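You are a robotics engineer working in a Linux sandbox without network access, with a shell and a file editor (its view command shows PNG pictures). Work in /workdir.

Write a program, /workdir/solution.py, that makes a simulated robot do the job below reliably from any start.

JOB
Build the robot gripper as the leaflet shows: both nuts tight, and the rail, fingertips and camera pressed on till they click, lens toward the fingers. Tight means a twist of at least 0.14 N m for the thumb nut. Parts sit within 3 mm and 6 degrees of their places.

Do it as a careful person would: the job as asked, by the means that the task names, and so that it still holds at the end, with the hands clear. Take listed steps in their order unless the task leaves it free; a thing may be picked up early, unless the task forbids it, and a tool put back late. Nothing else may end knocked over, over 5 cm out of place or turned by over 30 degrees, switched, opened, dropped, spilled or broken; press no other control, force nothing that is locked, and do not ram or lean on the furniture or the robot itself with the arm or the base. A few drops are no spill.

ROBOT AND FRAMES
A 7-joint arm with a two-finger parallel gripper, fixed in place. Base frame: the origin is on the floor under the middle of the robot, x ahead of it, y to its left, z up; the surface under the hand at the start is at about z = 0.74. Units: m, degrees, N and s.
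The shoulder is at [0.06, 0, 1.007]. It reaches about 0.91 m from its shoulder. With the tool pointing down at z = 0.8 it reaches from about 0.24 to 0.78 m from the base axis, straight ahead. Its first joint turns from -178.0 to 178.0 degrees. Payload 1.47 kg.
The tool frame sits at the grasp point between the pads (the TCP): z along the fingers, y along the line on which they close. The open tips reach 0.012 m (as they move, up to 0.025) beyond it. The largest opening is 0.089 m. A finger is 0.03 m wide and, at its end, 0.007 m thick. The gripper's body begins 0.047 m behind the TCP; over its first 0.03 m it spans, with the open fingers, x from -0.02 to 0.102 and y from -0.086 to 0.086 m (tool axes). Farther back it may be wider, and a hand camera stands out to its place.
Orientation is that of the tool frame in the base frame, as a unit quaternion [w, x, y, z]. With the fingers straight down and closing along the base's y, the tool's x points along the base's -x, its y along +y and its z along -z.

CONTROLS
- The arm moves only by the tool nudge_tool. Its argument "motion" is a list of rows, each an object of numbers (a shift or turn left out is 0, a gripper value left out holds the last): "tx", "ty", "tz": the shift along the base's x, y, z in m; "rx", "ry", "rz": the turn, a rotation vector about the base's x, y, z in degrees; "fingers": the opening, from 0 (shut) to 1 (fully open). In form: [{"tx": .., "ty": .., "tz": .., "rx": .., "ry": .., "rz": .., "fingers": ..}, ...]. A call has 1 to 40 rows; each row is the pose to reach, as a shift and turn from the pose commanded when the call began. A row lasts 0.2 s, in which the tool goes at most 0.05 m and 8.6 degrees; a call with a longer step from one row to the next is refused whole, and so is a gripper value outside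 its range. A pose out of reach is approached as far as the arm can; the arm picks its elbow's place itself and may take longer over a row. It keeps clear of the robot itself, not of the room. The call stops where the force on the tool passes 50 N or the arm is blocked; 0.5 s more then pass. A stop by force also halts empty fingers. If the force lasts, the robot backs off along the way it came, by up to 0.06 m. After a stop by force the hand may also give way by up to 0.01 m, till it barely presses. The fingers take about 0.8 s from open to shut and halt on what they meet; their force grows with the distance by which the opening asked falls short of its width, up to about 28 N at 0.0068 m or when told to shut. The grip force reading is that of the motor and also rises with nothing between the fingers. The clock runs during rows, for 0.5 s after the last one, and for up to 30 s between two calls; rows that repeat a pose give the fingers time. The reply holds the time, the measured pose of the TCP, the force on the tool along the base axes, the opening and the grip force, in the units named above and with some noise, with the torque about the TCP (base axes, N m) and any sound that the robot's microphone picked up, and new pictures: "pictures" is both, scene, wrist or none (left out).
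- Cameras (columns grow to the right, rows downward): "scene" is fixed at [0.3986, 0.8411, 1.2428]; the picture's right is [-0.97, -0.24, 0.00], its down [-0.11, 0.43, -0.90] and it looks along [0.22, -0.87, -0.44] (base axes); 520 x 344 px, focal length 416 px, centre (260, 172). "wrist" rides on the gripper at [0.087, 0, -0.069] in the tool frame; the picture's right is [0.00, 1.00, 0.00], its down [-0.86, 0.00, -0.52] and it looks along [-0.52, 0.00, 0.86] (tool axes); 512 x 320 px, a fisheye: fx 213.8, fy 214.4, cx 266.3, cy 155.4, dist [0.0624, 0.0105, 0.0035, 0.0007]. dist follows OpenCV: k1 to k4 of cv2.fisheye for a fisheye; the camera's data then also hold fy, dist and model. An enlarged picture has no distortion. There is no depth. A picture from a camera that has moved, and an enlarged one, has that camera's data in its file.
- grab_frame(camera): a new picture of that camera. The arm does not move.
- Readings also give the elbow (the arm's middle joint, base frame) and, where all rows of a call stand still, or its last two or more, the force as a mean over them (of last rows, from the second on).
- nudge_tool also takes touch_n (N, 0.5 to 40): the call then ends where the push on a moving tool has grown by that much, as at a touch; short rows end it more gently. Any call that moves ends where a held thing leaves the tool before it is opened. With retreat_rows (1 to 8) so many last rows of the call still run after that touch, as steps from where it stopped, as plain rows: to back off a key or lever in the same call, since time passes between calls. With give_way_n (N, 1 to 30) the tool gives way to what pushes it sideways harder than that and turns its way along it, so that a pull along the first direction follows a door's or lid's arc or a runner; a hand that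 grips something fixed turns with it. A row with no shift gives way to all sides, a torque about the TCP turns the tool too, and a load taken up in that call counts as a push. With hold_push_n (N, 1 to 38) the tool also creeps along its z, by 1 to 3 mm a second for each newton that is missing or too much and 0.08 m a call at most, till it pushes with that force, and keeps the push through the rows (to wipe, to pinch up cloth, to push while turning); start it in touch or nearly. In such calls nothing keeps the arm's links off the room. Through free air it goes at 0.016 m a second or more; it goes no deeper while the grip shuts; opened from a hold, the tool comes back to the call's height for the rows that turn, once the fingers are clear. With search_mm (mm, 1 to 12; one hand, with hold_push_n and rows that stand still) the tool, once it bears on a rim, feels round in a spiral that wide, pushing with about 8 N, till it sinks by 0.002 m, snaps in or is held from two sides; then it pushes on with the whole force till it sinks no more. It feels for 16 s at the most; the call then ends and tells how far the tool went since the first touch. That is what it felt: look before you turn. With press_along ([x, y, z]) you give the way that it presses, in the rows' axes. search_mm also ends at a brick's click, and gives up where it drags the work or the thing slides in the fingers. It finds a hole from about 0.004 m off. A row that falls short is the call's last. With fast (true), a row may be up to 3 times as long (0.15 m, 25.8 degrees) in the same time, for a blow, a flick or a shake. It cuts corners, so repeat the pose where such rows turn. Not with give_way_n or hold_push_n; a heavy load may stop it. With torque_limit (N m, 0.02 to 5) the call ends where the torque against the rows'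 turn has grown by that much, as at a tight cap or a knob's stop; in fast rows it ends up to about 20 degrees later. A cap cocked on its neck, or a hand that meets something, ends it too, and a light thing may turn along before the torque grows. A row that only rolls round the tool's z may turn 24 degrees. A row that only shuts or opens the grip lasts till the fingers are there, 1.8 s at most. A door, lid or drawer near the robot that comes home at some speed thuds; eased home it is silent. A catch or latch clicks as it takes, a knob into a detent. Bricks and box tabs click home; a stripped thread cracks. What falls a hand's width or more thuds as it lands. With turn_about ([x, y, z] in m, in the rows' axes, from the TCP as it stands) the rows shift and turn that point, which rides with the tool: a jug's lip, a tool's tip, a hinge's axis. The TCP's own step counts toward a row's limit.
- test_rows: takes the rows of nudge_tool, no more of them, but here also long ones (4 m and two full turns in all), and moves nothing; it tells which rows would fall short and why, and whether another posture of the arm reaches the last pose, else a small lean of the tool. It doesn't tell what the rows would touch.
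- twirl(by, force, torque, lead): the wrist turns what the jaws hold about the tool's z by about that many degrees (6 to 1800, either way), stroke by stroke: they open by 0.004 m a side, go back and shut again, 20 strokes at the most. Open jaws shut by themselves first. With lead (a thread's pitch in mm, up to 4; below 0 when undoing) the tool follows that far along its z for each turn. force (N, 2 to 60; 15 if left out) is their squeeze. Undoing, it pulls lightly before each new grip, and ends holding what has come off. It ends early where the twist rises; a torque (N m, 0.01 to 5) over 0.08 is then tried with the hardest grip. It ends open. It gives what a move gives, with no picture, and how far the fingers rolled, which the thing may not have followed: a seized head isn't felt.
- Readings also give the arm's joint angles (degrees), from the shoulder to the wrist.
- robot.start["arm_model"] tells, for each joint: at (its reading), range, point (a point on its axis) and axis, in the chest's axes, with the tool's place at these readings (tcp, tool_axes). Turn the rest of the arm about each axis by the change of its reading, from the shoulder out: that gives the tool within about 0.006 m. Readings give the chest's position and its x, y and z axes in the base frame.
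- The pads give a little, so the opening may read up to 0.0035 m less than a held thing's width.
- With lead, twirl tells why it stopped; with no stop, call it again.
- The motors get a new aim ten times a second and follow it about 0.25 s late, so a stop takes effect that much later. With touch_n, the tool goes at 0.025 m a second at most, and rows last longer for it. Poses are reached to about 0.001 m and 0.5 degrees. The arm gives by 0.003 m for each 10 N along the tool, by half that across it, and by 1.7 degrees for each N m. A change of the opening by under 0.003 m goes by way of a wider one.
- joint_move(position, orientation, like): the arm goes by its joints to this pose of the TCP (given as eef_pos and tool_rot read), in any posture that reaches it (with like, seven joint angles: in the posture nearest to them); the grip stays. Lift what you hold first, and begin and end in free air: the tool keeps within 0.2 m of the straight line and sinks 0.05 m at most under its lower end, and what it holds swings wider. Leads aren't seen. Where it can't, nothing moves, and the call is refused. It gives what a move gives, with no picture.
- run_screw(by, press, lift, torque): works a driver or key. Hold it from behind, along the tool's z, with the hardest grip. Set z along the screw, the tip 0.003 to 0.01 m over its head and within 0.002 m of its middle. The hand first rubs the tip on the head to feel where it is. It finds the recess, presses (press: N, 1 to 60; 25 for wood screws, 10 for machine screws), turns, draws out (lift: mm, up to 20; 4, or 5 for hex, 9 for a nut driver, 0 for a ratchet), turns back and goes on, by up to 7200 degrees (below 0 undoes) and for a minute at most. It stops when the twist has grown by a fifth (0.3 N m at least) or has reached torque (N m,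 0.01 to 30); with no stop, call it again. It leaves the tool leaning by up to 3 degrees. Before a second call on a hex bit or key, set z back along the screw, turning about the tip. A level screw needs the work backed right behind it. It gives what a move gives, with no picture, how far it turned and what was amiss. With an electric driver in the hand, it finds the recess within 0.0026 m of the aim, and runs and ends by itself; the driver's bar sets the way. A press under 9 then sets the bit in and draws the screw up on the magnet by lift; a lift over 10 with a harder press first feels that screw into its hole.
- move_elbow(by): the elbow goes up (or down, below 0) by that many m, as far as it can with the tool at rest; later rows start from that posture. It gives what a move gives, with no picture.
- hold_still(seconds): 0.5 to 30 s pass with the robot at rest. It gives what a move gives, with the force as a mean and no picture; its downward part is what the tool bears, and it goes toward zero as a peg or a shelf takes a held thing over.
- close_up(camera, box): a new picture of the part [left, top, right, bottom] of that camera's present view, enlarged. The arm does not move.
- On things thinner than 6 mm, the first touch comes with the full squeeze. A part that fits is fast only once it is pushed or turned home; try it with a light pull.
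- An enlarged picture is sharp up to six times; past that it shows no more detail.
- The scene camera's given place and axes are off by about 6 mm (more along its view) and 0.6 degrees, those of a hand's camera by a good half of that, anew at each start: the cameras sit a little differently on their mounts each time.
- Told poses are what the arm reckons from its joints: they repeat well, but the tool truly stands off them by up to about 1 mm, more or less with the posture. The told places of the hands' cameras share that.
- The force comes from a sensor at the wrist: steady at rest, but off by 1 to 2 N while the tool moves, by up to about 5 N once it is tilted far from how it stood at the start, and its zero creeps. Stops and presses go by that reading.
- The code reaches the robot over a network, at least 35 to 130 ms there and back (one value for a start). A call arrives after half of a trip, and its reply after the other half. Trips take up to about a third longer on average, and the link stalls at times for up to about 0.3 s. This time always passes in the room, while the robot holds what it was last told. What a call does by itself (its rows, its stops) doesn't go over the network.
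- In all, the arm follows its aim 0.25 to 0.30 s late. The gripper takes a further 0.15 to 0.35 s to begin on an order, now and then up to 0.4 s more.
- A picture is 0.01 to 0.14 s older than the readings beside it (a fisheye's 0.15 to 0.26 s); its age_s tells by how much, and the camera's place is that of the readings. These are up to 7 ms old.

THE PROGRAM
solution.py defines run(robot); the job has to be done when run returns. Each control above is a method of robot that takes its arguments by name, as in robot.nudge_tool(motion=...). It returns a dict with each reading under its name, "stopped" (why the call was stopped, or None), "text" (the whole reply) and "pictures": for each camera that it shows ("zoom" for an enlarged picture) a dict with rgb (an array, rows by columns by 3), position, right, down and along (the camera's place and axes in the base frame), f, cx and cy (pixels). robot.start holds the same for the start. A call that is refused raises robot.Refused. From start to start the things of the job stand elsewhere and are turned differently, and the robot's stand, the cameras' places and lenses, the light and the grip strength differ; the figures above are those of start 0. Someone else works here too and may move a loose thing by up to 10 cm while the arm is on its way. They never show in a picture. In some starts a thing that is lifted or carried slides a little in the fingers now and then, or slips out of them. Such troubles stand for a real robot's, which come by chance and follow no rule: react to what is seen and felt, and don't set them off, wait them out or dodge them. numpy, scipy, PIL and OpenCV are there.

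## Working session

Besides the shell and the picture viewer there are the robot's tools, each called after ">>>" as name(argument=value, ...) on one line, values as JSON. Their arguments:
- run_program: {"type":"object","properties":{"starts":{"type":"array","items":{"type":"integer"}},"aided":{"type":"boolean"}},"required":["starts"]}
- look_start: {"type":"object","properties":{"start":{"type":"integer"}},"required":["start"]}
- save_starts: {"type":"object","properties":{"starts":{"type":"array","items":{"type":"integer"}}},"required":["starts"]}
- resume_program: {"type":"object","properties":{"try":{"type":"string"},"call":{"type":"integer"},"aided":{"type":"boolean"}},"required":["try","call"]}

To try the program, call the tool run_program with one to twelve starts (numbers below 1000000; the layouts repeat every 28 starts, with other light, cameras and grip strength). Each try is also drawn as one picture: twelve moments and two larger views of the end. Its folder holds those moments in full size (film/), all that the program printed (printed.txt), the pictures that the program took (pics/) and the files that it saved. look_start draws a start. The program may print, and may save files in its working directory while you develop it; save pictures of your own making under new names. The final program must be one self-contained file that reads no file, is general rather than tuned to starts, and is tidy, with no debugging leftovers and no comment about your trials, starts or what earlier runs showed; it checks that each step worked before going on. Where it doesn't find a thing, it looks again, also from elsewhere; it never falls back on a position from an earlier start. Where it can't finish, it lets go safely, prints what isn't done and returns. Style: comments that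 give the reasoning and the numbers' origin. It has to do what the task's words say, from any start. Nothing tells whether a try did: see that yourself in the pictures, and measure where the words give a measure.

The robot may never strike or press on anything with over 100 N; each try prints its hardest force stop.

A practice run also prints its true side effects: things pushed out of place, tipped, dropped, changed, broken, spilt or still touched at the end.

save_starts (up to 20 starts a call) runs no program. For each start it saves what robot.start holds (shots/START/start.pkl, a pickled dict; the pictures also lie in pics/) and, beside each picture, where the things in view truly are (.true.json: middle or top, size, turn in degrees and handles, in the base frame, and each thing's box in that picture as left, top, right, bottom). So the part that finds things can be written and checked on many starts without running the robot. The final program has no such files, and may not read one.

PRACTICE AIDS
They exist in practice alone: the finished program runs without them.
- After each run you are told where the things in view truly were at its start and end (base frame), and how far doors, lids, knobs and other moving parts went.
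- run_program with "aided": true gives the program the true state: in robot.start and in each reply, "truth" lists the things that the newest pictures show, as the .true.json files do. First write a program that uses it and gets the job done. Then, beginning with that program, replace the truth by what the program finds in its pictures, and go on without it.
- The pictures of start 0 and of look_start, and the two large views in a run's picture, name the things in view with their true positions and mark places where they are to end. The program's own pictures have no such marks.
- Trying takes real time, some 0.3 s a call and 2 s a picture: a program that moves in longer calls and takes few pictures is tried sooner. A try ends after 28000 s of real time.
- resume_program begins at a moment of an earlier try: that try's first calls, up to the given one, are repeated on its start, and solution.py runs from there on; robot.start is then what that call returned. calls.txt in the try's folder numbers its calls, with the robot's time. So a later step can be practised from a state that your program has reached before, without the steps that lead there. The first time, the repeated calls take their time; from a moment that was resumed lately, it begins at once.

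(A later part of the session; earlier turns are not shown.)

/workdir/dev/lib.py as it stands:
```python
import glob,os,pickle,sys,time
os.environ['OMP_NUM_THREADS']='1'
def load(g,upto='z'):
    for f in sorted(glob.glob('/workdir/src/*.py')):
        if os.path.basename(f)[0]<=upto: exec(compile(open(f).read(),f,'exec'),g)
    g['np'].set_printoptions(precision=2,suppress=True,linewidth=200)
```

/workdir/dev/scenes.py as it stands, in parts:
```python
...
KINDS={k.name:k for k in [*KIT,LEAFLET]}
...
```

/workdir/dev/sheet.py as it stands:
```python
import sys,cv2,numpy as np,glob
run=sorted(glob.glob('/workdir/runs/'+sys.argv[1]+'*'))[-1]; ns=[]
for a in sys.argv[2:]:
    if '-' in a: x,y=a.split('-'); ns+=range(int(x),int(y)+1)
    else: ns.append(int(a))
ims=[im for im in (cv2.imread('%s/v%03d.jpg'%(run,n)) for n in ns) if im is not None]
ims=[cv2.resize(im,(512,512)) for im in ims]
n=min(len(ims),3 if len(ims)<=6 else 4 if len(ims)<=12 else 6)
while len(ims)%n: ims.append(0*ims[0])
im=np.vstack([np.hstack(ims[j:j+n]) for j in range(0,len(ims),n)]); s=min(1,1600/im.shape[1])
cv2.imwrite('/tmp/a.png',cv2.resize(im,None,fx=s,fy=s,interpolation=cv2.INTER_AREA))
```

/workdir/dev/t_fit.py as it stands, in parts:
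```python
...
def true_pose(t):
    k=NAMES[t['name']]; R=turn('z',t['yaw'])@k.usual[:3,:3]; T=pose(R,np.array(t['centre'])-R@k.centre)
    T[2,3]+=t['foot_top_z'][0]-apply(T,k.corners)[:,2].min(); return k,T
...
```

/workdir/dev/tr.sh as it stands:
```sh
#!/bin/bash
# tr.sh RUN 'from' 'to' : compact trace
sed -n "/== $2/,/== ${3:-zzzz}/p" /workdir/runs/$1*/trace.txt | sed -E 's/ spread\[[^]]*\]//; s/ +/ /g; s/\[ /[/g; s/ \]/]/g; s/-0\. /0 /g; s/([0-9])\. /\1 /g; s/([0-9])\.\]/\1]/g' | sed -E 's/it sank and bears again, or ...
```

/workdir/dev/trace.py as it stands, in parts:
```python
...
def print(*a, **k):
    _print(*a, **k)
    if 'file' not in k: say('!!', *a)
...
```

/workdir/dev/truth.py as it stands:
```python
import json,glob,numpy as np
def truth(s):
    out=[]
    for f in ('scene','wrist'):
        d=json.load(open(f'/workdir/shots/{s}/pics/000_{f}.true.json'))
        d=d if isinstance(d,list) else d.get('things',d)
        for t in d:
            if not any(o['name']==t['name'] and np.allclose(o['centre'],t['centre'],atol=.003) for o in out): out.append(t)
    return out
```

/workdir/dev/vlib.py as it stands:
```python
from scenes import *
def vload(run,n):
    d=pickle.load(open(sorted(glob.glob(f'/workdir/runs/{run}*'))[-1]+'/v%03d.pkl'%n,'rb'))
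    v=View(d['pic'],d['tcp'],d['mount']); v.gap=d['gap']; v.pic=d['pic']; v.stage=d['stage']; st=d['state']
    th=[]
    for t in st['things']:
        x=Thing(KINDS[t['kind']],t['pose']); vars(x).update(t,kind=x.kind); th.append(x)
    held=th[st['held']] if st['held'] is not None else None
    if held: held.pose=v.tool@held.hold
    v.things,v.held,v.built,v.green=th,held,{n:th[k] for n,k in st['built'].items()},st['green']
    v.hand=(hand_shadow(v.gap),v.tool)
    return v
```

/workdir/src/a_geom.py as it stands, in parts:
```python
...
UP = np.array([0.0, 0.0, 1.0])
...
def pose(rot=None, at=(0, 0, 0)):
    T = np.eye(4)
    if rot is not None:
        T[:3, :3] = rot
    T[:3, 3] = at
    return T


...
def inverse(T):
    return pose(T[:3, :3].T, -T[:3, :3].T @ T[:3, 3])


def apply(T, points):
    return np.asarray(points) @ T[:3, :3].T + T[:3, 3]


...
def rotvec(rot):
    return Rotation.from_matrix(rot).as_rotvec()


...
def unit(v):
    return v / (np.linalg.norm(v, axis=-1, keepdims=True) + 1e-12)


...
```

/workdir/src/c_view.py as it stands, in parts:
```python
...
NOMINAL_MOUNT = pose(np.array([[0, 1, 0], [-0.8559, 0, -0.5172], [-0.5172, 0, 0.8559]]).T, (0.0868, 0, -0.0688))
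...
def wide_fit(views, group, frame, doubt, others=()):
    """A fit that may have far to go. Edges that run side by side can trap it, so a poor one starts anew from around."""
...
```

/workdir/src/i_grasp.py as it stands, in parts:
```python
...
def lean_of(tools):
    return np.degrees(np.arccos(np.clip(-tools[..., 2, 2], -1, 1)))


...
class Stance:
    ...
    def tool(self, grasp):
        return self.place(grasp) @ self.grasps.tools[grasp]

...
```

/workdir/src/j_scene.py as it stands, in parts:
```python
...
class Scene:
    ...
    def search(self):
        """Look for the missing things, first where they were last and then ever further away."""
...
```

```bash
cd /workdir; W=200 dev/tr.sh 016_start11 'first finger  try 0' 'first finger  try 2' | grep -v 'wide v.. finger'
```

```text
== first finger try 0 (call 201) cpu 51
 take finger cost10.7 w8 lean45 tcp[-13 20.46 94.96]
 #202 t693 15r d[22.2 -207.2 -64.8] f0.19 -> went[22.2 -207.7 -64.5] z809.4 F[1 0 0.5] gap16.6
 #204 t697 14r d[26.4 29.1 -38.9] touch_n=4 -> went[26.5 29.7 -38.6] z770.8 F[0.7 0 0.8] gap16.6
 #205 t698 1r d[0 0 0] f0.00 -> went[0 -0.1 0] z770.8 F[0.9 -0.1 0.6] gap8.0
 put_in first finger 
 #206 t702 18r d[44.4 176.4 161.2] -> went[43.9 175.9 160.5] z931.3 F[-1.3 -0.3 -0.7] gap8.0
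 fit v61 finger: share 0.93 n130 d[0.1 -0.2 -0] r[-0.6 -0.7 -0.6]
 wide v61 build: share 0.77 n318 d[0.3 -2.4 0] r[0 0 -0.9]
 fit v61 slider: share 0.82 n127 d[0.1 -0.3 0] r[0 0 0.4]
 #208 t704 2r d[0 -2.9 -4.7] -> went[0.4 -2.2 -4.8] z926.5 F[-1.3 -0.2 -1.1] gap8.0
 #209 t705 20r d[0 -0.1 -23.9] touch_n=4 -> went[-0.3 0 -0.3] z926.2 F[-1.9 -0.1 -0.2] gap8.0 STOP row 5: touch
 #210 t713 3r d[0 0 0] push=9 search_mm=3 -> went[3.3 -1.9 -7.2] z919.0 F[-1.2 0 3] gap8.0 STOP row 3: SANK {'since': [0.0028, -0.0022, -0.0069], 'heard': 'pop'}
 #211 t714 5r d[0 0 12.5] touch_n=20 -> went[-0.7 0 10.8] z929.8 F[-1.7 -0.5 -1.3] gap8.0 {'heard': 'snap'}
 fit v62 finger: share 0.69 n99 d[-0.5 0.1 0] r[-0.7 -0.5 1.2]
 wide v62 build: share 0.72 n287 d[0.3 -0.6 -0] r[0 0 0.7]
 fit v62 slider: share 0.88 n136 d[0.1 0.1 0] r[0 0 0.2]
 #213 t716 3r d[-3 -1.3 1.8] -> went[-2.1 -1.6 1.9] z931.7 F[-1.4 -0.3 -1] gap8.0
 fit v63 finger: share 0.95 n125 d[0.1 0 0] r[-0.3 -0.1 -0.4]
 wide v63 build: share 0.68 n293 d[0 0.3 -0] r[0 0 0]
 fit v63 slider: share 0.88 n143 d[0.3 0.1 0] r[0 0 0]
 #215 t717 2r d[0.2 0.2 -4.9] -> went[-0.3 -0.2 -5.2] z926.5 F[-1.1 -0.4 -0.8] gap8.0
 #216 t719 20r d[-0.1 0.2 -23.9] touch_n=4 -> went[0.2 0 -0.1] z926.4 F[-1.6 0 0] gap8.0 STOP row 4: touch
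 #217 t727 3r d[0 0 0] push=9 search_mm=4 -> went[3.4 -1.3 -7.8] z918.6 F[-1.5 -0.1 2.6] gap8.0 STOP row 3: SANK {'since': [0.0034, -0.0017, -0.0076], 'heard': 'pop'}
 #218 t729 5r d[0 0 12.6] touch_n=20 -> went[-0.4 -0.6 11.2] z929.8 F[-1.4 -0.2 -0.9] gap8.0 {'heard': 'snap'}
 fit v64 finger: share 0.67 n99 d[-0.4 0.4 -0] r[-0.5 -1.4 -0.3]
 wide v64 build: share 0.73 n303 d[-0.5 0 0] r[0 0 0.3]
 fit v64 slider: share 0.90 n146 d[0.1 0 0] r[0 0 0.1]
 #220 t731 3r d[-3.7 2.3 1] -> went[-3.2 2.8 1.2] z931.0 F[-1.2 -0.2 -1] gap8.0
 fit v65 finger: share 0.94 n122 d[0.8 0.2 0.1] r[-0.2 -0.9 -0.4]
 wide v65 build: share 0.64 n292 d[0 -0.2 0] r[0 0 -0.3]
 fit v65 slider: share 0.80 n127 d[0.2 0 0] r[0 0 0.2]
 #222 t732 2r d[-0.4 -1 -4.3] -> went[-0.6 -1.1 -4.4] z926.6 F[-1.2 -0.2 -0.6] gap8.0
 #223 t733 20r d[0 -0.1 -24] touch_n=4 -> went[0.2 0.1 -0.1] z926.5 F[-1.6 -0.4 0.5] gap8.0 STOP row 4: touch
 #224 t741 3r d[0 0 0] push=9 search_mm=5 -> went[4.3 -0.3 -7.6] z918.9 F[-1.4 0.1 3] gap8.0 STOP row 3: SANK {'since': [0.0041, -0.0006, -0.0072], 'heard': 'pop'}
 #225 t743 5r d[0 0 12.1] touch_n=20 -> went[-0.1 -0.6 10.4] z929.3 F[-1 -0.2 -1.2] gap8.0 {'heard': 'snap'}
!! At the first finger: the finger does not go in.
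== first finger try 1 (call 225) cpu 54
 put_aside 
 set_down 
 #226 t748 21r d[-91.6 175.6 -148.2] -> went[-91.8 175.4 -148.4] z780.9 F[-0.3 -1.2 0.3] gap8.0
 fit v66 finger: share 0.95 n126 d[-0.1 -0.1 -0] r[0 -2.9 0]
 #228 t751 13r d[-0.4 0 -11.5] touch_n=3 -> went[-0.1 0.8 -11.4] z769.5 F[-0.4 -1.2 0.6] gap8.0
 #229 t753 19r d[0 -0.2 -11] touch_n=2 -> went[0.1 -0.6 -2.1] z767.4 F[-0.3 -0.7 0.9] gap8.0 STOP row 6: touch
 #230 t755 1r d[0 0 0] f0.19 -> went[0 0 0] z767.4 F[-0.6 -1.3 0.6] gap17.3
 #231 t756 3r d[-28.6 -1.6 20.1] -> went[-29.3 -1.1 19.7] z787.1 F[-0.4 -0.5 0.4] gap16.6
 take finger cost9.5 w8 lean55 tcp[-13 19.8 92.32]
 #232 t759 3r d[-13.9 2.6 13.9] f0.19 -> went[-13.5 2.4 14.3] z801.4 F[-0.9 -1.2 0.4] gap16.6
 #234 t762 14r d[45.3 -0.4 -31.6] touch_n=4 -> went[45.2 -0.7 -32] z769.4 F[-0.5 -1 0.5] gap16.6
 #235 t764 1r d[0 0 0] f0.00 -> went[-0.1 0.2 0] z769.4 F[-0.3 -1.3 0.6] gap8.0
 put_in first finger 
 #236 t769 21r d[84.5 -173.3 160] -> went[85.2 -173.6 160.2] z929.6 F[-1.2 -0.3 -0.6] gap8.0
 fit v68 finger: share 0.94 n122 d[0.2 -0.2 -0] r[-0.2 -0.9 -1.1]
 wide v68 build: share 0.70 n319 d[0.2 0.4 0] r[0 0 0]
 fit v68 slider: share 0.90 n148 d[0.2 0.2 0] r[0 0 -0.1]
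 #238 t770 2r d[0.5 -0.1 -4.7] -> went[-0.3 0.2 -4.7] z924.9 F[-1.2 -0.6 -0.8] gap8.0
 #239 t771 20r d[0.1 0 -24] touch_n=4 -> went[0.3 0.2 -0.4] z924.5 F[-1.1 -0.3 0.3] gap8.0 STOP row 4: touch
 #240 t776 3r d[0 0 0] push=9 search_mm=3 -> went[1.2 1.4 -20.4] z904.1 F[-1.5 0.2 1.1] gap8.0 STOP row 3: SANK {'since': [0.001, 0.0011, -0.0199], 'heard': 'pop'}
 #241 t777 1r d[0 0 0] f0.19 -> went[0.4 0.1 -1] z903.1 F[-1.1 0.1 -0.5] gap16.6
 #242 t778 3r d[8.1 18.3 28.1] -> went[8 18.4 28] z931.1 F[-1.3 -0.3 -0.7] gap16.6
 confirm finger first finger
 wide v69 build: share 0.48 n329 d[-0.3 0.4 0] r[0 0 0.5]
!! At the first finger: the work is not where it was.
== first finger try 2 (call 243) cpu 56
```

```bash
cd /workdir; python dev/sheet.py 016_start11 60 61 62 63 68 69
```

```text
(no output)
```

View /tmp/a.png

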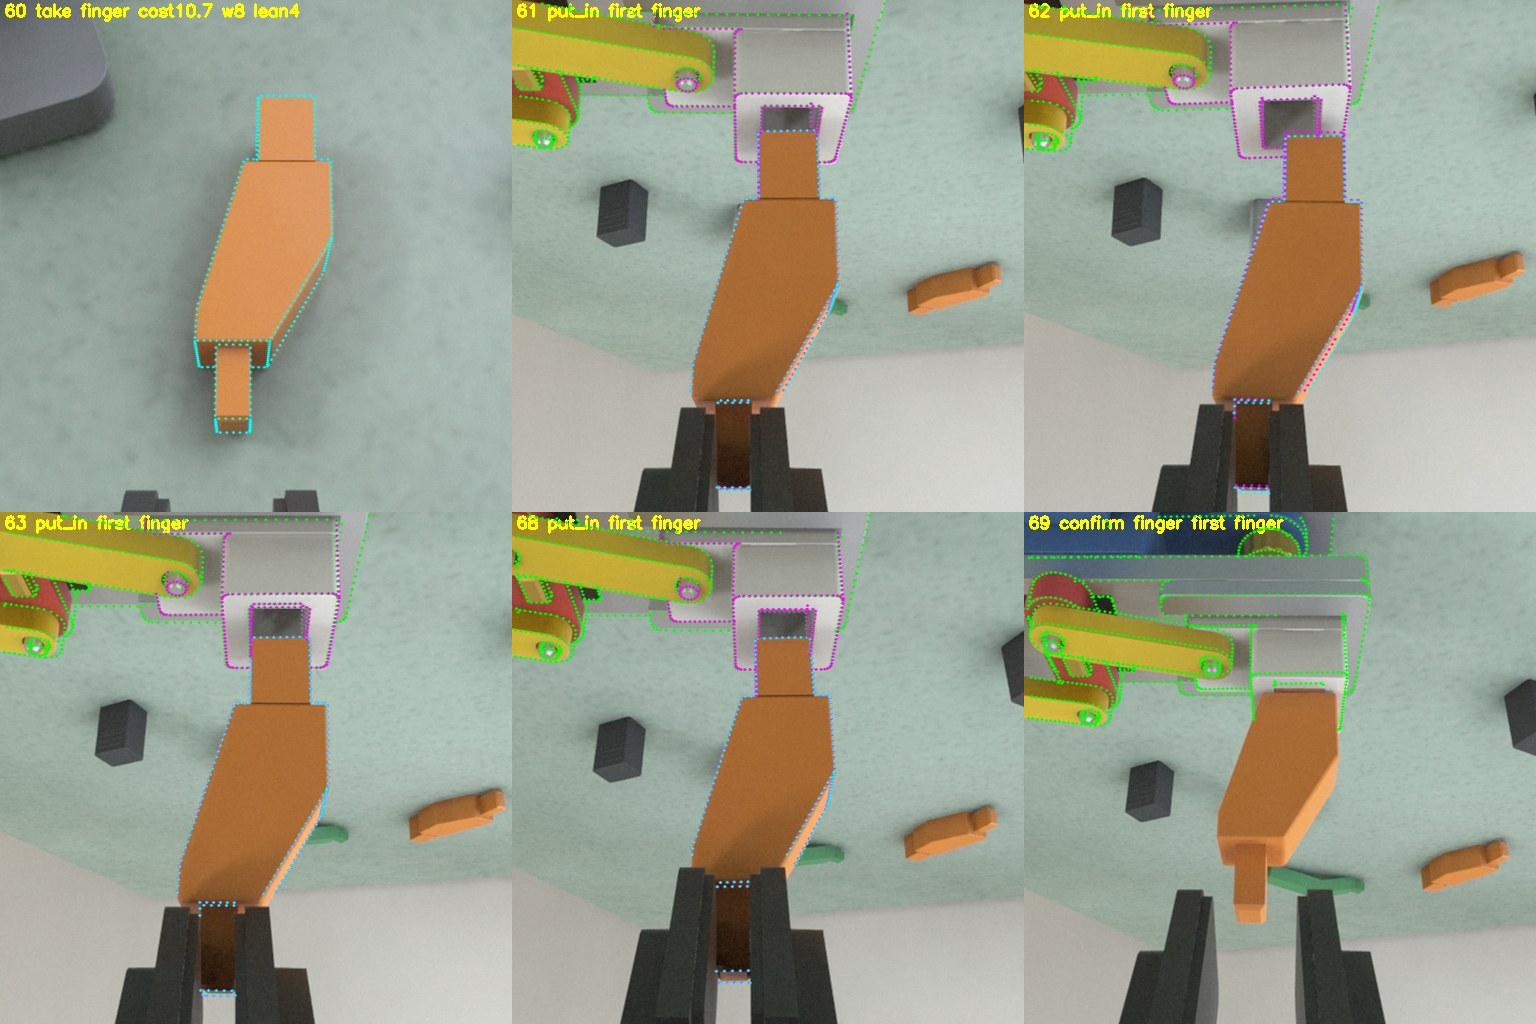

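```bash
cd /workdir; cat > dev/stats.py <<'E'
import sys,glob,re
for d in sorted(glob.glob('/workdir/runs/'+sys.argv[1]+'*')):
    step='';out=[]
    for l in open(d+'/trace.txt'):
        if l.startswith(' put_in'): step=l.split('put_in ')[1].strip().replace('first ','1').replace('second ','2'); out.append(' | '+step+':')
        elif l.startswith('=='): step=''
        elif step and l.startswith('  #') and ('touch_n' in l or 'search_mm' in l or 'hold_push' in l):
            went=re.search(r'went\[([^\]]*)\]',l).group(1).split()
            h=re.search(r"'heard': '([^']*)'",l)
            t=re.search(r'touch_n=([\d.]+)',l)
            out.append(' %s%.0f%s'%('t%s/'%t.group(1) if t else 'S/',-float(went[2]),'('+h.group(1)+')' if h else ''))
        elif "'heard'" in l and ('pop' in l or 'snap' in l): out.append(' [%s]'%re.search(r"'heard': '([^']*)'",l).group(1))
    print(d[-12:],re.sub(r' \| \w+:(?= \|)','',''.join(out))[:1300])
E
python dev/stats.py 016
```

```text
s/016_start0  | housing: t4/6 S/14 | 1nut: t4/6 t3/1 t3/-0 | 2nut: t4/8 t3/-1 t3/-0 | servo: t4/5 S/28 | rail: t4/3 S/11(snap) | crank: t4/17 | 1slider: t4/8 | 2slider: t4/9 | 1link: t4/14 | 2link: t4/3 S/12 | 1finger: t4/18 | 2finger: t4/20 | 1fingertip: t4/16 S/5(snap) | 2fingertip: t3/11 t2/3
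/016_start11  | housing: t4/19 | 1nut: t4/7 t3/-0 t3/-0 | 2nut: t4/7 t3/1 t3/1 | servo: t4/34 | rail: t4/2 S/10(snap) | crank: t4/16 | 1slider: t4/8 | 2slider: t4/9 | 1link: t4/14 | 2link: t4/14 | 1finger: t4/0 S/7(pop) t20/-11(snap) t4/0 S/8(pop) t20/-11(snap) t4/0 S/8(pop) t20/-10(snap) | 1finger: t4/0 S/20(pop) | 1finger: t4/20(snap) | 1finger: t4/20 | 1finger: t4/2 S/22(pop) t20/-25(snap) t20/-5 t4/17 S/3(pop) | 2finger: t4/21(snap) | 1fingertip: t4/-0 S/1 t20/-0 t20/-1 | 1fingertip: t4/3 S/1 t20/-4 t20/-6 t4/15 S/5(snap) | 2fingertip: t4/16 S/6(snap) | 2fingertip:
s/016_start2  | housing: t4/18 | 1nut: t4/7 t3/1 t3/-1 | 2nut: t4/7 t3/2 t3/0 | servo: t4/33 | rail: t4/13(snap) | crank: t4/16 | 1slider: t4/9 | 2slider: t4/8 | 1link: t4/14 | 2link: t4/13 | 1finger: t4/-0 S/18 t20/-23 t4/18 S/4(pop) [snap] | 2finger: t4/19 | 1fingertip: t4/3 S/17(snap) | 2fingertip: t4/17 S/5(snap) | post: t4/20 | camera: t4/17(snap)
/016_start26  | housing: t4/19 | 1nut: t4/8 t3/-0 t3/-2 | 2nut: t4/7 t3/-1 t3/-0 | servo: t4/4 S/28 | rail: t4/13(snap) | crank: t4/17 | 1slider: t4/8 t3/0 | 2slider: t4/9 | 1link: t4/13 | 2link: t4/14 | 1finger: t4/20
s/016_start6  | housing: t4/19 | 1nut: t4/7 t3/0 t3/-0 | 2nut: t4/6 t3/-0 t3/-0 | servo: t4/34 | rail: t4/14(snap) | crank: t4/16 | 1slider: t4/2 S/6 | 2slider: t4/3 S/7 t3/-0 | 1link: t4/13 | 2link: t4/14 | 1finger: t4/0 S/7(pop) t20/-11(snap) t4/0 S/24(pop) t20/-24(snap) t20/-7 t4/2 S/17 | 2finger: t4/5 S/3 t20/-9 t20/-4 t4/0 S/18 t20/-22 t4/-0 S/18 t20/-21 | 2finger: t4/4 S/18 | 1fingertip: t4/15 S/5(snap) | 2fingertip: t4/16 S/6(snap)
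s/016_start8  | housing: t4/20 | 1nut: t4/7 t3/-0 t3/1 | 2nut: t4/7 t3/0 t3/1 | servo: t4/4 S/29 | rail: t4/13(snap) | crank: t4/16 | 1slider: t4/8 | 2slider: t4/9 | 1link: t4/13 | 2link: t4/13 | 1finger: t4/20 | 2finger: t4/20 | 1fingertip: t4/15 S/5(snap) | 2fingertip: t4/14 S/6(snap) | post: t4/4 S/17 | camera: t4/16(snap)
```

```bash
cd /workdir; ls shots/11 shots/11/pics; python - <<'E'
import json,glob
d=json.load(open(glob.glob('/workdir/shots/11/pics/*scene*.true.json')[0]))
for t in (d if isinstance(d,list) else d.get('things',d)): print(str(t)[:230])
E
cat dev/scenes.py; sed -n 1,40p dev/t_fit.py
```

```text
shots/11:
pics
start.pkl

shots/11/pics:
000_scene.json
000_scene.png
000_scene.true.json
000_wrist.json
000_wrist.png
000_wrist.true.json
{'name': 'mounting foot', 'centre': [0.533, 0.001, 0.755], 'size': [0.17, 0.11, 0.03], 'yaw': -20.0, 'tilt': 0, 'foot_top_z': [0.74, 0.77], 'box': [255, 172, 320, 206]}
{'name': 'palm housing', 'centre': [0.489, 0.385, 0.758], 'size': [0.15, 0.078, 0.036], 'yaw': -35.0, 'tilt': 0, 'foot_top_z': [0.74, 0.776], 'box': [198, 239, 239, 280]}
{'name': 'servo motor', 'centre': [0.537, 0.149, 0.767], 'size': [0.028, 0.034, 0.054], 'yaw': 61.0, 'tilt': 0, 'foot_top_z': [0.74, 0.793], 'box': [249, 193, 265, 216]}
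{'name': 'servo crank', 'centre': [0.636, 0.433, 0.75], 'size': [0.018, 0.054, 0.021], 'yaw': 90.0, 'tilt': 0, 'foot_top_z': [0.74, 0.761], 'box': [142, 241, 162, 256]}
{'name': 'finger slider', 'centre': [0.695, 0.055, 0.754], 'size': [0.048, 0.03, 0.028], 'yaw': -117.0, 'tilt': 0, 'foot_top_z': [0.74, 0.768], 'box': [219, 172, 238, 188]}
{'name': 'drive link', 'centre': [0.834, -0.316, 0.744], 'size': [0.059, 0.013, 0.008], 'yaw': 130.0, 'tilt': 0, 'foot_top_z': [0.74, 0.748], 'box': [255, 134, 260, 142]}
{'name': 'gripper finger', 'centre': [0.591, -0.142, 0.75], 'size': [0.033, 0.02, 0.084], 'yaw': -40.0, 'tilt': 90, 'foot_top_z': [0.74, 0.76], 'box': [279, 162, 306, 171]}
{'name': 'finger slider', 'centre': [0.645, -0.263, 0.754], 'size': [0.048, 0.03, 0.028], 'yaw': 167.0, 'tilt': 0, 'foot_top_z': [0.74, 0.768], 'box': [288, 145, 304, 157]}
{'name': 'drive link', 'centre': [0.693, -0.061, 0.744], 'size': [0.059, 0.013, 0.008], 'yaw': 27.0, 'tilt': 0, 'foot_top_z': [0.74, 0.748], 'box': [242, 168, 261, 172]}
{'name': 'gripper finger', 'centre': [0.62, -0.384, 0.75], 'size': [0.033, 0.02, 0.084], 'yaw': 136.0, 'tilt': 90, 'foot_top_z': [0.74, 0.76], 'box': [306, 138, 330, 146]}
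{'name': 'camera post', 'centre': [0.751, -0.292, 0.791], 'size': [0.016, 0.026, 0.094], 'yaw': -91.0, 'tilt': 0, 'foot_top_z': [0.744, 0.838], 'box': [269, 118, 278, 142]}
{'name': 'thumb nut', 'centre': [0.834, 0.273, 0.747], 'size': [0.022, 0.022, 0.014], 'yaw': -133.0, 'tilt': 0, 'foot_top_z': [0.74, 0.754], 'box': [136, 195, 145, 203]}
{'name': 'thumb nut', 'centre': [0.563, 0.267, 0.747], 'size': [0.022, 0.022, 0.014], 'yaw': 104.0, 'tilt': 0, 'foot_top_z': [0.74, 0.754], 'box': [217, 222, 226, 230]}
{'name': 'slide rail', 'centre': [0.691, 0.198, 0.748], 'size': [0.184, 0.047, 0.016], 'yaw': -90.0, 'tilt': 0, 'foot_top_z': [0.74, 0.756], 'box': [169, 185, 226, 221]}
{'name': 'rubber fingertip', 'centre': [0.448, -0.173, 0.756], 'size': [0.018, 0.024, 0.032], 'yaw': -85.0, 'tilt': 0, 'foot_top_z': [0.74, 0.772], 'box': [334, 165, 344, 178]}
{'name': 'rubber fingertip', 'centre': [0.678, -0.175, 0.756], 'size': [0.018, 0.024, 0.032], 'yaw': -138.0, 'tilt': 0, 'foot_top_z': [0.74, 0.772], 'box': [271, 150, 277, 162]}
from t_fit import *
import json
KINDS={k.name:k for k in [*KIT,LEAFLET]}
class FakeArm: pass
def scene_of(s):
    """A scene from a saved survey if there is one, else from the truth."""
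    pics=pickle.load(open(f'/workdir/shots/{s}/start.pkl','rb'))['pictures']
    sc=Scene(FakeArm(),pics)
    fs=sorted(glob.glob(f'/workdir/runs/*_start{s}/scene.pkl'))
    if fs:
        d=pickle.load(open(fs[-1],'rb')); vars(sc.table).update(d['table'])
        sc.things=[Thing(KINDS[n],T) for n,T in d['things']]
    else:
        for t in truth(s):
            if t['name'] in NAMES: sc.things.append(Thing(*true_pose(t)))
        for p in sc.of(POST): sc.things.append(Thing(RACK,p.pose@inverse(POST_IN_RACK)))
    return sc,bool(fs)
if __name__=='__main__':
    for s in range(28):
        sc,real=scene_of(s); errs=[]
        if real:
            for t in truth(s):
                if t['name'] in NAMES:
                    k,T=true_pose(t); b=min(sc.of(k),key=lambda x:apart(k,x.pose,T))
                    errs.append((round(apart(k,b.pose,T)*1e3,1),round(min(angle_between(b.pose@tw,T) for tw in k.twins),1),k.name))
        r=lambda th:np.linalg.norm((th.middle-SHOULDER)[:2])
        f=sc.of(FOOT)[0]; p=sc.of(POST)[0]
        print(s,'foot r %.2f y-dir %4.0f'%(r(f),(heading(f.pose[:3,1])-heading(f.middle-SHOULDER)+90)%180-90),'post r %.3f dir %4.0f'%(r(p),heading(p.pose[:3,1])-heading(p.middle-SHOULDER)),
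          'far:',' '.join('%s%.2f'%(t.kind.name[:4],r(t)) for t in sc.things if r(t)>.72 and t.kind not in(POST,RACK,LEAFLET)), (max(errs),max((e for e in errs if e[2]!='nut'),key=lambda e:e[1])) if errs else '')
from lib import *; load(globals(),os.environ.get('UPTO','z'))
from truth import truth
NAMES={'mounting foot':FOOT,'palm housing':HOUSING,'servo motor':SERVO,'servo crank':CRANK,'finger slider':SLIDER,'drive link':LINK,'gripper finger':FINGER,'camera post':POST,'thumb nut':NUT,'slide rail':RAIL,'rubber fingertip':FINGERTIP,'wrist camera':CAMERA}
def true_pose(t):
    k=NAMES[t['name']]; R=turn('z',t['yaw'])@k.usual[:3,:3]; T=pose(R,np.array(t['centre'])-R@k.centre)
    T[2,3]+=t['foot_top_z'][0]-apply(T,k.corners)[:,2].min(); return k,T
def draw(im,v,group,others=(),col=(255,0,255),r=10):
    if group:
        for u in v.project(seen_edges(v,group,np.eye(4),others)[0]): cv2.circle(im,tuple((u*16).astype(int)),r,col,-1,cv2.LINE_AA,4)
def img(pic): return (255*(pic['rgb'][:,:,::-1]/255.)**.7).astype(np.uint8).copy()
def sheet(ims,n=4,f='/tmp/a.png',scale=1):
    ims=list(ims)
    while len(ims)%n: ims.append(np.zeros_like(ims[0]))
    im=np.vstack([np.hstack(ims[j:j+n]) for j in range(0,len(ims),n)])
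    cv2.imwrite(f,cv2.resize(im,None,fx=scale,fy=scale,interpolation=cv2.INTER_AREA))
def survey_log(s):
    L=pickle.load(open(glob.glob(f'/workdir/runs/0??_start{s}/log.pkl')[-1] if s not in(13,9,1,26) else f'/workdir/runs/009_start{s}/log.pkl','rb'))
    for l in L:
        if 'tcp' not in l:
            p=l['pic']; A=np.c_[p['right'],p['down'],p['along']]
            l['tcp']=p['position']-A@NOMINAL_MOUNT[:3,:3].T@NOMINAL_MOUNT[:3,3]-(0.0042*p['along'] if s==26 else 0)
    F=[l for l in L if l['tag']=='fingers']
    M,sh=mount_from_fingers([View(l['pic'],l['tcp'],NOMINAL_MOUNT) for l in F],F[0]['gap'])
    L=[l for l in L if l['tag']=='survey']
    return L,[View(l['pic'],l['tcp'],M) for l in L]
```

```bash
cd /workdir; cat > dev/t_err.py <<'E'
from vlib import *
for run in sys.argv[1:]:
    s=int(run.split('start')[1])%28; tr=[true_pose(t) for t in truth(s) if t['name'] in NAMES]
    n=len(glob.glob(f'/workdir/runs/{run}/v*.pkl')); rows=[]
    for k in range(5,n):
        v=vload(run,k)
        if not v.stage.startswith('take'): continue
        w=vload(run,k+1)
        kind=KINDS[v.stage.split()[1]]
        th=min([t for t in v.things if t.kind is kind and not t.built],key=lambda t:np.linalg.norm(t.middle-v.tool[:3,3]),default=None)
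        if th is None: continue
        r=wide_fit([v],[(kind,th.pose)],pose(at=th.middle),(4,4,.02,.02,.02,5),[v.hand])
        m=apply(r.motion,th.middle)
        c=[apply(T,kk.centre) for kk,T in tr if kk is kind]
        if not c: continue
        c=min(c,key=lambda p:np.linalg.norm(p-m))
        if np.linalg.norm(c-m)>.004: continue
        e=(m-c)*1e3; u=unit(v.tool[:3,0]*(1,1,0)); u2=np.cross(UP,u); sight=unit(m-v.eye)
        rows.append((kind.name,lean_of(v.tool),e@u,e@u2,e[0],e[1]))
    M=inverse(NOMINAL_MOUNT)@v.camera if 0 else inverse(NOMINAL_MOUNT)@inverse(v.tool)@v.camera
    print(run,'mount',M[:3,3]*1e3,np.degrees(rotvec(M[:3,:3])))
    a=np.array([r[1:] for r in rows]); up=a[:,0]<15
    print('  upright n',up.sum(),'mean tool-x,y / base x,y',a[up,1:].mean(0),'sd',a[up,1:].std(0),' leaned:',['%s %.0f %.1f %.1f'%r[:4] for r in rows if r[1]>=15])
E
cd dev; python t_err.py 016_start0 016_start2 016_start6 016_start8 016_start11 016_start26
```

```text
016_start0 mount [1.19 1.04 5.43] [ 0.03 -0.13  0.14]
  upright n 11 mean tool-x,y / base x,y [0.29 0.04 0.38 0.11] sd [0.4  0.43 0.43 0.3 ]  leaned: ['crank 50 1.2 1.0', 'finger 40 1.3 0.6', 'finger 50 0.0 0.3']Traceback (most recent call last):
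  File "/workdir/dev/t_err.py", line 6, in <module>
    v=vload(run,k)
  File "/workdir/dev/vlib.py", line 3, in vload
    d=pickle.load(open(sorted(glob.glob(f'/workdir/runs/{run}*'))[-1]+'/v%03d.pkl'%n,'rb'))
                  ~~~~^^^^^^^^^^^^^^^^^^^^^^^^^^^^^^^^^^^^^^^^^^^^^^^^^^^^^^^^^^^^^^^^^^^^
FileNotFoundError: [Errno 2] No such file or directory: '/workdir/runs/016_start26/v074.pkl'
```

```bash
cd /workdir; sed -i "s|d=pickle.load(open(sorted(glob.glob(f'/workdir/runs/{run}\*'))\[-1\]|d=pickle.load(open((glob.glob(f'/workdir/runs/{run}') or sorted(glob.glob(f'/workdir/runs/{run}*')))[-1]|" dev/vlib.py; sed -i "s|run=sorted(glob.glob('/workdir/runs/'+sys.argv\[1\]+'\*'))\[-1\]|run=(glob.glob('/workdir/runs/'+sys.argv[1]) or sorted(glob.glob('/workdir/runs/'+sys.argv[1]+'*')))[-1]|" dev/sheet.py; sed -i 's|/workdir/runs/$1\*/trace.txt|/workdir/runs/$1/trace.txt|' dev/tr.sh; sed -i '/w=vload/d' dev/t_err.py; cd dev; python t_err.py 016_start2 016_start6 016_start8 016_start11 016_start26
```

```text
016_start2 mount [-2.15  0.17 -8.14] [-0.42 -0.14  0.6 ]
  upright n 14 mean tool-x,y / base x,y [-0.27 -0.04 -0.22 -0.1 ] sd [0.32 0.4  0.32 0.42]  leaned: ['finger 55 -1.1 0.6']
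016_start6 mount [ 2.41 -3.6   5.77] [-0.05 -0.27 -0.1 ]
  upright n 11 mean tool-x,y / base x,y [0.51 0.04 0.24 0.44] sd [0.3  0.47 0.5  0.26]  leaned: ['servo 40 1.1 0.2', 'finger 55 0.3 0.3', 'post 20 -3.2 0.7', 'post 20 -3.3 1.1', 'post 20 -3.2 0.4', 'post 20 -3.2 0.7', 'post 20 -2.9 0.4', 'post 20 -3.8 1.0', 'post 20 -3.4 1.1', 'post 20 -3.8 0.8', 'post 20 -2.9 0.4', 'post 20 -3.0 0.5', 'post 20 -3.1 -0.0', 'post 20 -2.8 0.2', 'post 20 -3.0 0.7', 'post 20 -2.9 0.4']
016_start8 mount [1.13 1.1  3.22] [0.32 0.05 0.13]
  upright n 14 mean tool-x,y / base x,y [ 0.41 -0.14  0.55 -0.1 ] sd [0.38 0.47 0.37 0.32]  leaned: ['finger 55 -0.2 -1.0']
016_start11 mount [ 3.33  2.01 -8.22] [-0.03 -0.06  0.16]
  upright n 12 mean tool-x,y / base x,y [-0.38  0.26 -0.31  0.14] sd [0.46 0.35 0.55 0.37]  leaned: ['nut 35 0.1 -0.1', 'link 35 0.3 -1.7', 'finger 45 -0.5 0.2']
016_start26 mount [ 0.31  0.71 -8.08] [-0.18 -0.12  0.33]
  upright n 10 mean tool-x,y / base x,y [-0.05  0.05 -0.13  0.05] sd [0.44 0.52 0.29 0.6 ]  leaned: ['rail 45 -0.1 -1.7', 'finger 55 1.0 -1.5']
```

```bash
cd /workdir; W=170 dev/tr.sh 016_start11 'housing  try 0' 'first nut  try 0' | head -40; python dev/sheet.py 016_start11 12-17
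```

```text
== housing try 0 (call 22) cpu 19
 take housing cost0.4 w50 lean0 tcp[0 0 46.55]
 #23 t60 9r d[-192.8 100.2 -136.5] f0.66 -> went[-193.7 100.1 -137] z841.3 F[0 -0.1 0] gap58.9
 wide v12 housing: share 0.96 n455 d[0.5 0.3 -0] r[0 0 0.3]
 #25 t64 14r d[0.9 -0.1 -54.9] touch_n=4 -> went[1.7 -0.4 -54.9] z786.4 F[0.2 -0.2 0] gap58.9
 #26 t66 1r d[0 0 0] f0.00 -> went[0 0.1 0.3] z786.7 F[0.2 0.3 0.2] gap49.9
 put_in housing 
 #27 t70 14r d[51.3 -371.7 40.1] -> went[51.7 -371.9 40.1] z826.8 F[-0.3 -0.1 -1] gap49.9
 fit v13 housing: share 0.98 n408 d[0.4 0.1 0.2] r[0 -0.5 0]
 wide v13 housing: share 0.98 n408 d[0.2 0.1 0.5] r[0 -0.6 0.1]
 wide v13 foot: share 0.89 n148 d[1.1 -0.4 -0] r[0 0 0]
 fit v13 foot: share 0.89 n149 d[0.1 0 -0] r[0 0 -0]
 #29 t71 2r d[0.6 -1.1 -4.8] -> went[0.2 -1.5 -4.6] z822.2 F[-0.1 -0.2 -0.8] gap49.9
 #30 t75 18r d[0 0.1 -22.1] touch_n=4 -> went[0.7 0.6 -19.4] z802.8 F[-0.2 0 1.1] gap49.9 STOP row 18: touch
 #31 t76 1r d[0 0 0] f0.66 -> went[-0.2 0 -0.1] z802.7 F[0.1 0 0.4] gap59.2
 #32 t78 3r d[-0.4 -0.3 34.9] -> went[-0.8 -0.1 35.1] z837.8 F[0.2 0 0.2] gap59.2
 confirm housing housing
 wide v14 foot: share 0.77 n149 d[-0.1 0 -0] r[0 0 -0.1]
 fit v14 foot: share 0.77 n148 d[0 0 -0] r[0 0 0]
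 fit v14 housing: share 0.96 n444 d[0.5 -0.3 0] r[0 0 0.1]
== first nut try 0 (call 33) cpu 25
```

View /tmp/a.png

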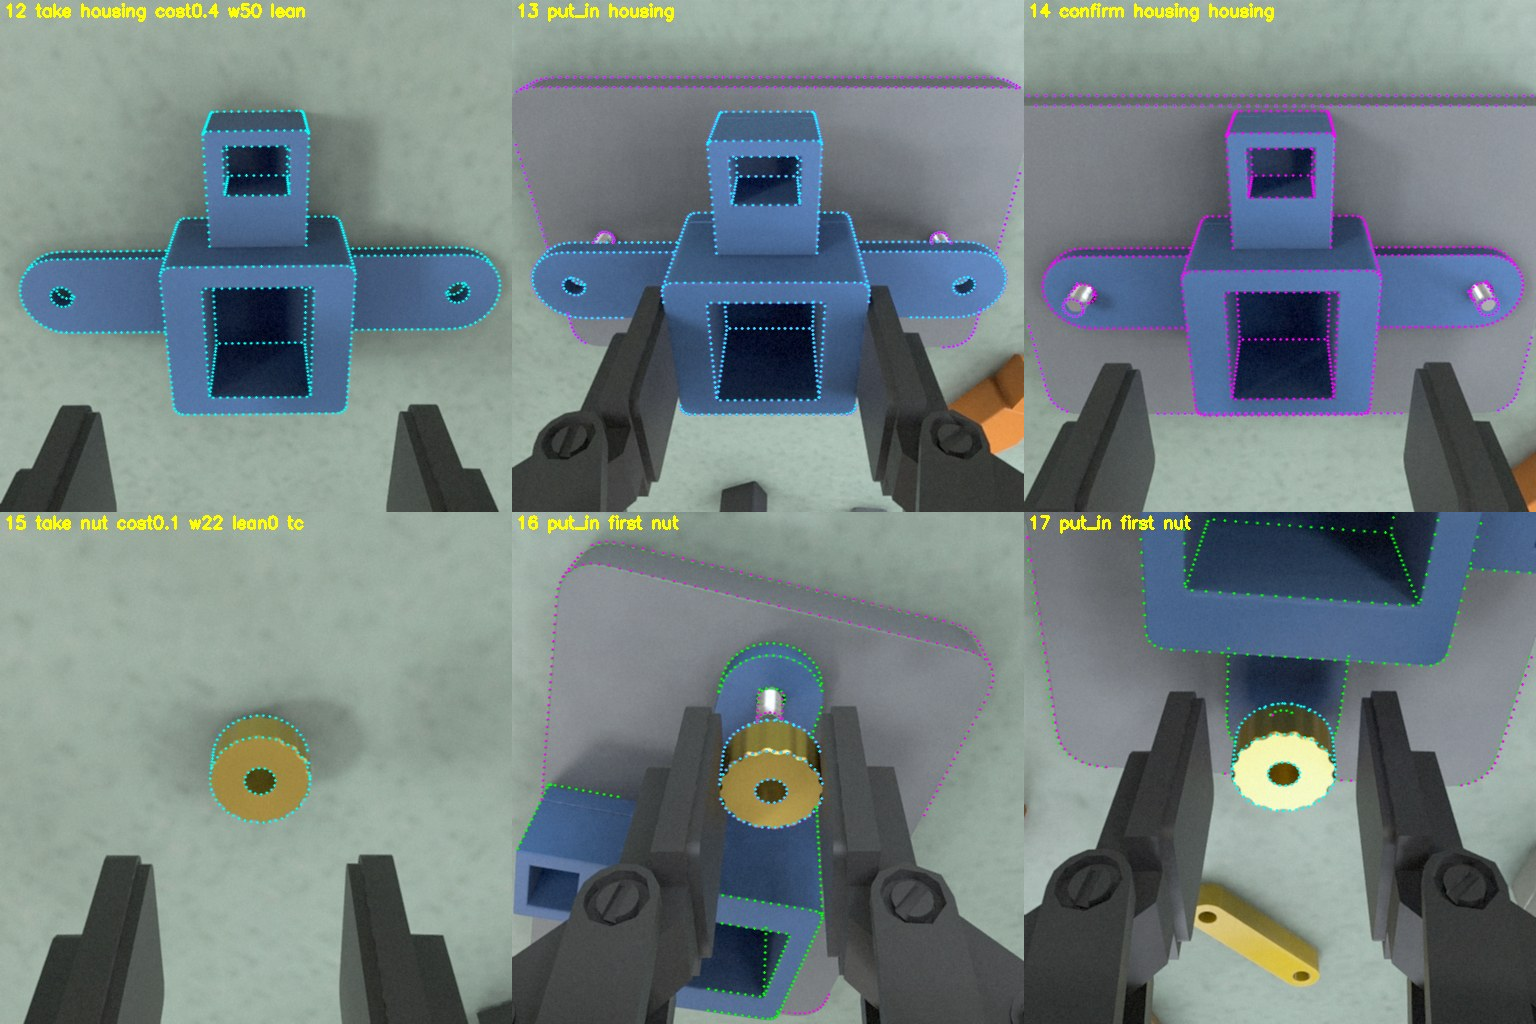

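```bash
cd /workdir; W=170 dev/tr.sh 016_start11 'second link  try 0' 'second link  try 2' | grep -v '#.*[0-9]r d.*f0' ; grep -h 'wide v.* post' runs/016_start[268]/trace.txt | cut -c1-100 | head -12; python dev/sheet.py 016_start11 53-56; cp /tmp/a.png /tmp/b.png; n=$(grep -m1 'wide v.* post' runs/016_start6/trace.txt | sed -E 's/.*v([0-9]+).*/\1/'); m=$(grep -m1 'wide v.* post' runs/016_start8/trace.txt | sed -E 's/.*v([0-9]+).*/\1/'); python - <<E
import cv2,numpy as np
f=lambda r,n:cv2.imread('/workdir/runs/016_start%d/v%03d.jpg'%(r,n))
cv2.imwrite('/tmp/a.png',np.vstack([np.hstack([f(11,53),f(11,54),f(11,55)]),np.hstack([f(6,$n),f(8,$m),f(8,$m+1)])]))
E
```

```text
== second link try 0 (call 167) cpu 48
 make_way link
 take post cost7.3 w16 lean10 tcp[0 -2.7 50.79]
 wide v53 post: share 0.81 n90 d[0.9 -0.1 0] r[0 0 -1.6]
 #170 t634 14r d[10.5 0.3 -54.1] touch_n=4 -> went[10.9 0.3 -54] z794.6 F[0.2 -0.4 0.4] gap25.0
 #172 t638 6r d[0.2 -0.2 15] touch_n=15 -> went[-0.3 0 14.9] z809.7 F[0.2 -0.2 -0.2] gap16.0
 set_down 
 #173 t641 11r d[-287.7 -61.5 -5] -> went[-288.1 -61.1 -5.5] z804.2 F[0 -0.4 -0.4] gap16.0
 fit v54 post: share 0.93 n119 d[0.5 0 0] r[0 -0.8 -0]
 wide v54 post: share 0.93 n119 d[0.5 0 -0] r[0 -0.8 -0.1]
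 #175 t643 9r d[-0.4 0.3 -11] touch_n=3 -> went[0.1 -0.3 -10.2] z794.0 F[-0.2 -0.1 -0.4] gap16.0
 #176 t645 19r d[0 0.1 -11.1] touch_n=2 -> went[-0.1 0.3 -3.1] z790.9 F[0 -0.8 -0.2] gap16.0 STOP row 7: touch
 #178 t648 3r d[-5.1 4.6 34.3] -> went[-5.3 4.4 34] z824.9 F[-0.5 0.2 -0.2] gap25.3
== second link try 1 (call 178) cpu 50
 take link cost12.3 w13 lean35 tcp[-19.18 0 31.2]
 wide v55 link: share 0.99 n119 d[-1.6 -0.3 -0] r[0 0 0.4]
 #181 t655 14r d[21.3 -25.4 -44.8] touch_n=4 -> went[21.7 -24.5 -43.4] z772.0 F[-1 -1 -0.5] gap22.1
 set_down 
 #183 t662 20r d[-259.4 437.3 14.3] -> went[-259.9 437.1 14.3] z786.1 F[0.2 -0.7 0.1] gap12.8
 fit v56 link: share 0.96 n77 d[0.5 -0.1 0.1] r[0.1 0.2 -0.2]
 wide v56 link: share 0.98 n81 d[0.5 0 0.4] r[0.3 -0.3 -0.1]
 #185 t664 6r d[-0.3 -0.2 -11.3] touch_n=3 -> went[0 -0.6 -12.3] z773.8 F[0.1 -0.7 0.2] gap12.8
 #186 t666 19r d[0 0.1 -10.8] touch_n=2 -> went[0 0.2 -2.4] z771.4 F[-0.4 -0.6 1.1] gap12.8 STOP row 9: touch
 #188 t668 3r d[-19.2 -5.3 28.8] -> went[-19.3 -5.3 29.2] z800.6 F[0.2 -1 0.1] gap22.1
== second link try 2 (call 188) cpu 51
  wide v67 post: share 0.69 n110 d[ 0.9  1.  -0. ] r[ 0.   0.  -0.1]
  wide v68 post: share 0.96 n133 d[ 0.4 -0.  -0.2] r[-0.6 -0.9 -0.4]
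  wide v93 post: share 0.26 n28 d[ 6.3 -2.1  0. ] r[ 0.  -0.   1.9]
  wide v95 post: share 0.36 n40 d[ 0.2  0.3 -0. ] r[0.  0.  0.1]
  wide v97 post: share 0.34 n37 d[-0.2  0.1 -0. ] r[0.  0.  0.1]
  wide v99 post: share 0.40 n44 d[-0.6 -0.5  0. ] r[ 0.  -0.  -0.2]
  wide v101 post: share 0.35 n39 d[0.1 0.2 0. ] r[-0.  -0.  -0.2]
  wide v103 post: share 0.36 n40 d[-0.3  0.1 -0. ] r[0.  0.  0.4]
  wide v105 post: share 0.38 n42 d[-0.1  0.3 -0. ] r[0.  0.  0.3]
  wide v107 post: share 0.38 n42 d[ 0.5  0.4 -0. ] r[ 0. -0. -0.]
  wide v109 post: share 0.32 n36 d[-0.   0.4 -0. ] r[-0.  -0.  -0.4]
  wide v111 post: share 0.34 n37 d[-0.4 -0.1 -0. ] r[ 0.  -0.   1.3]
```

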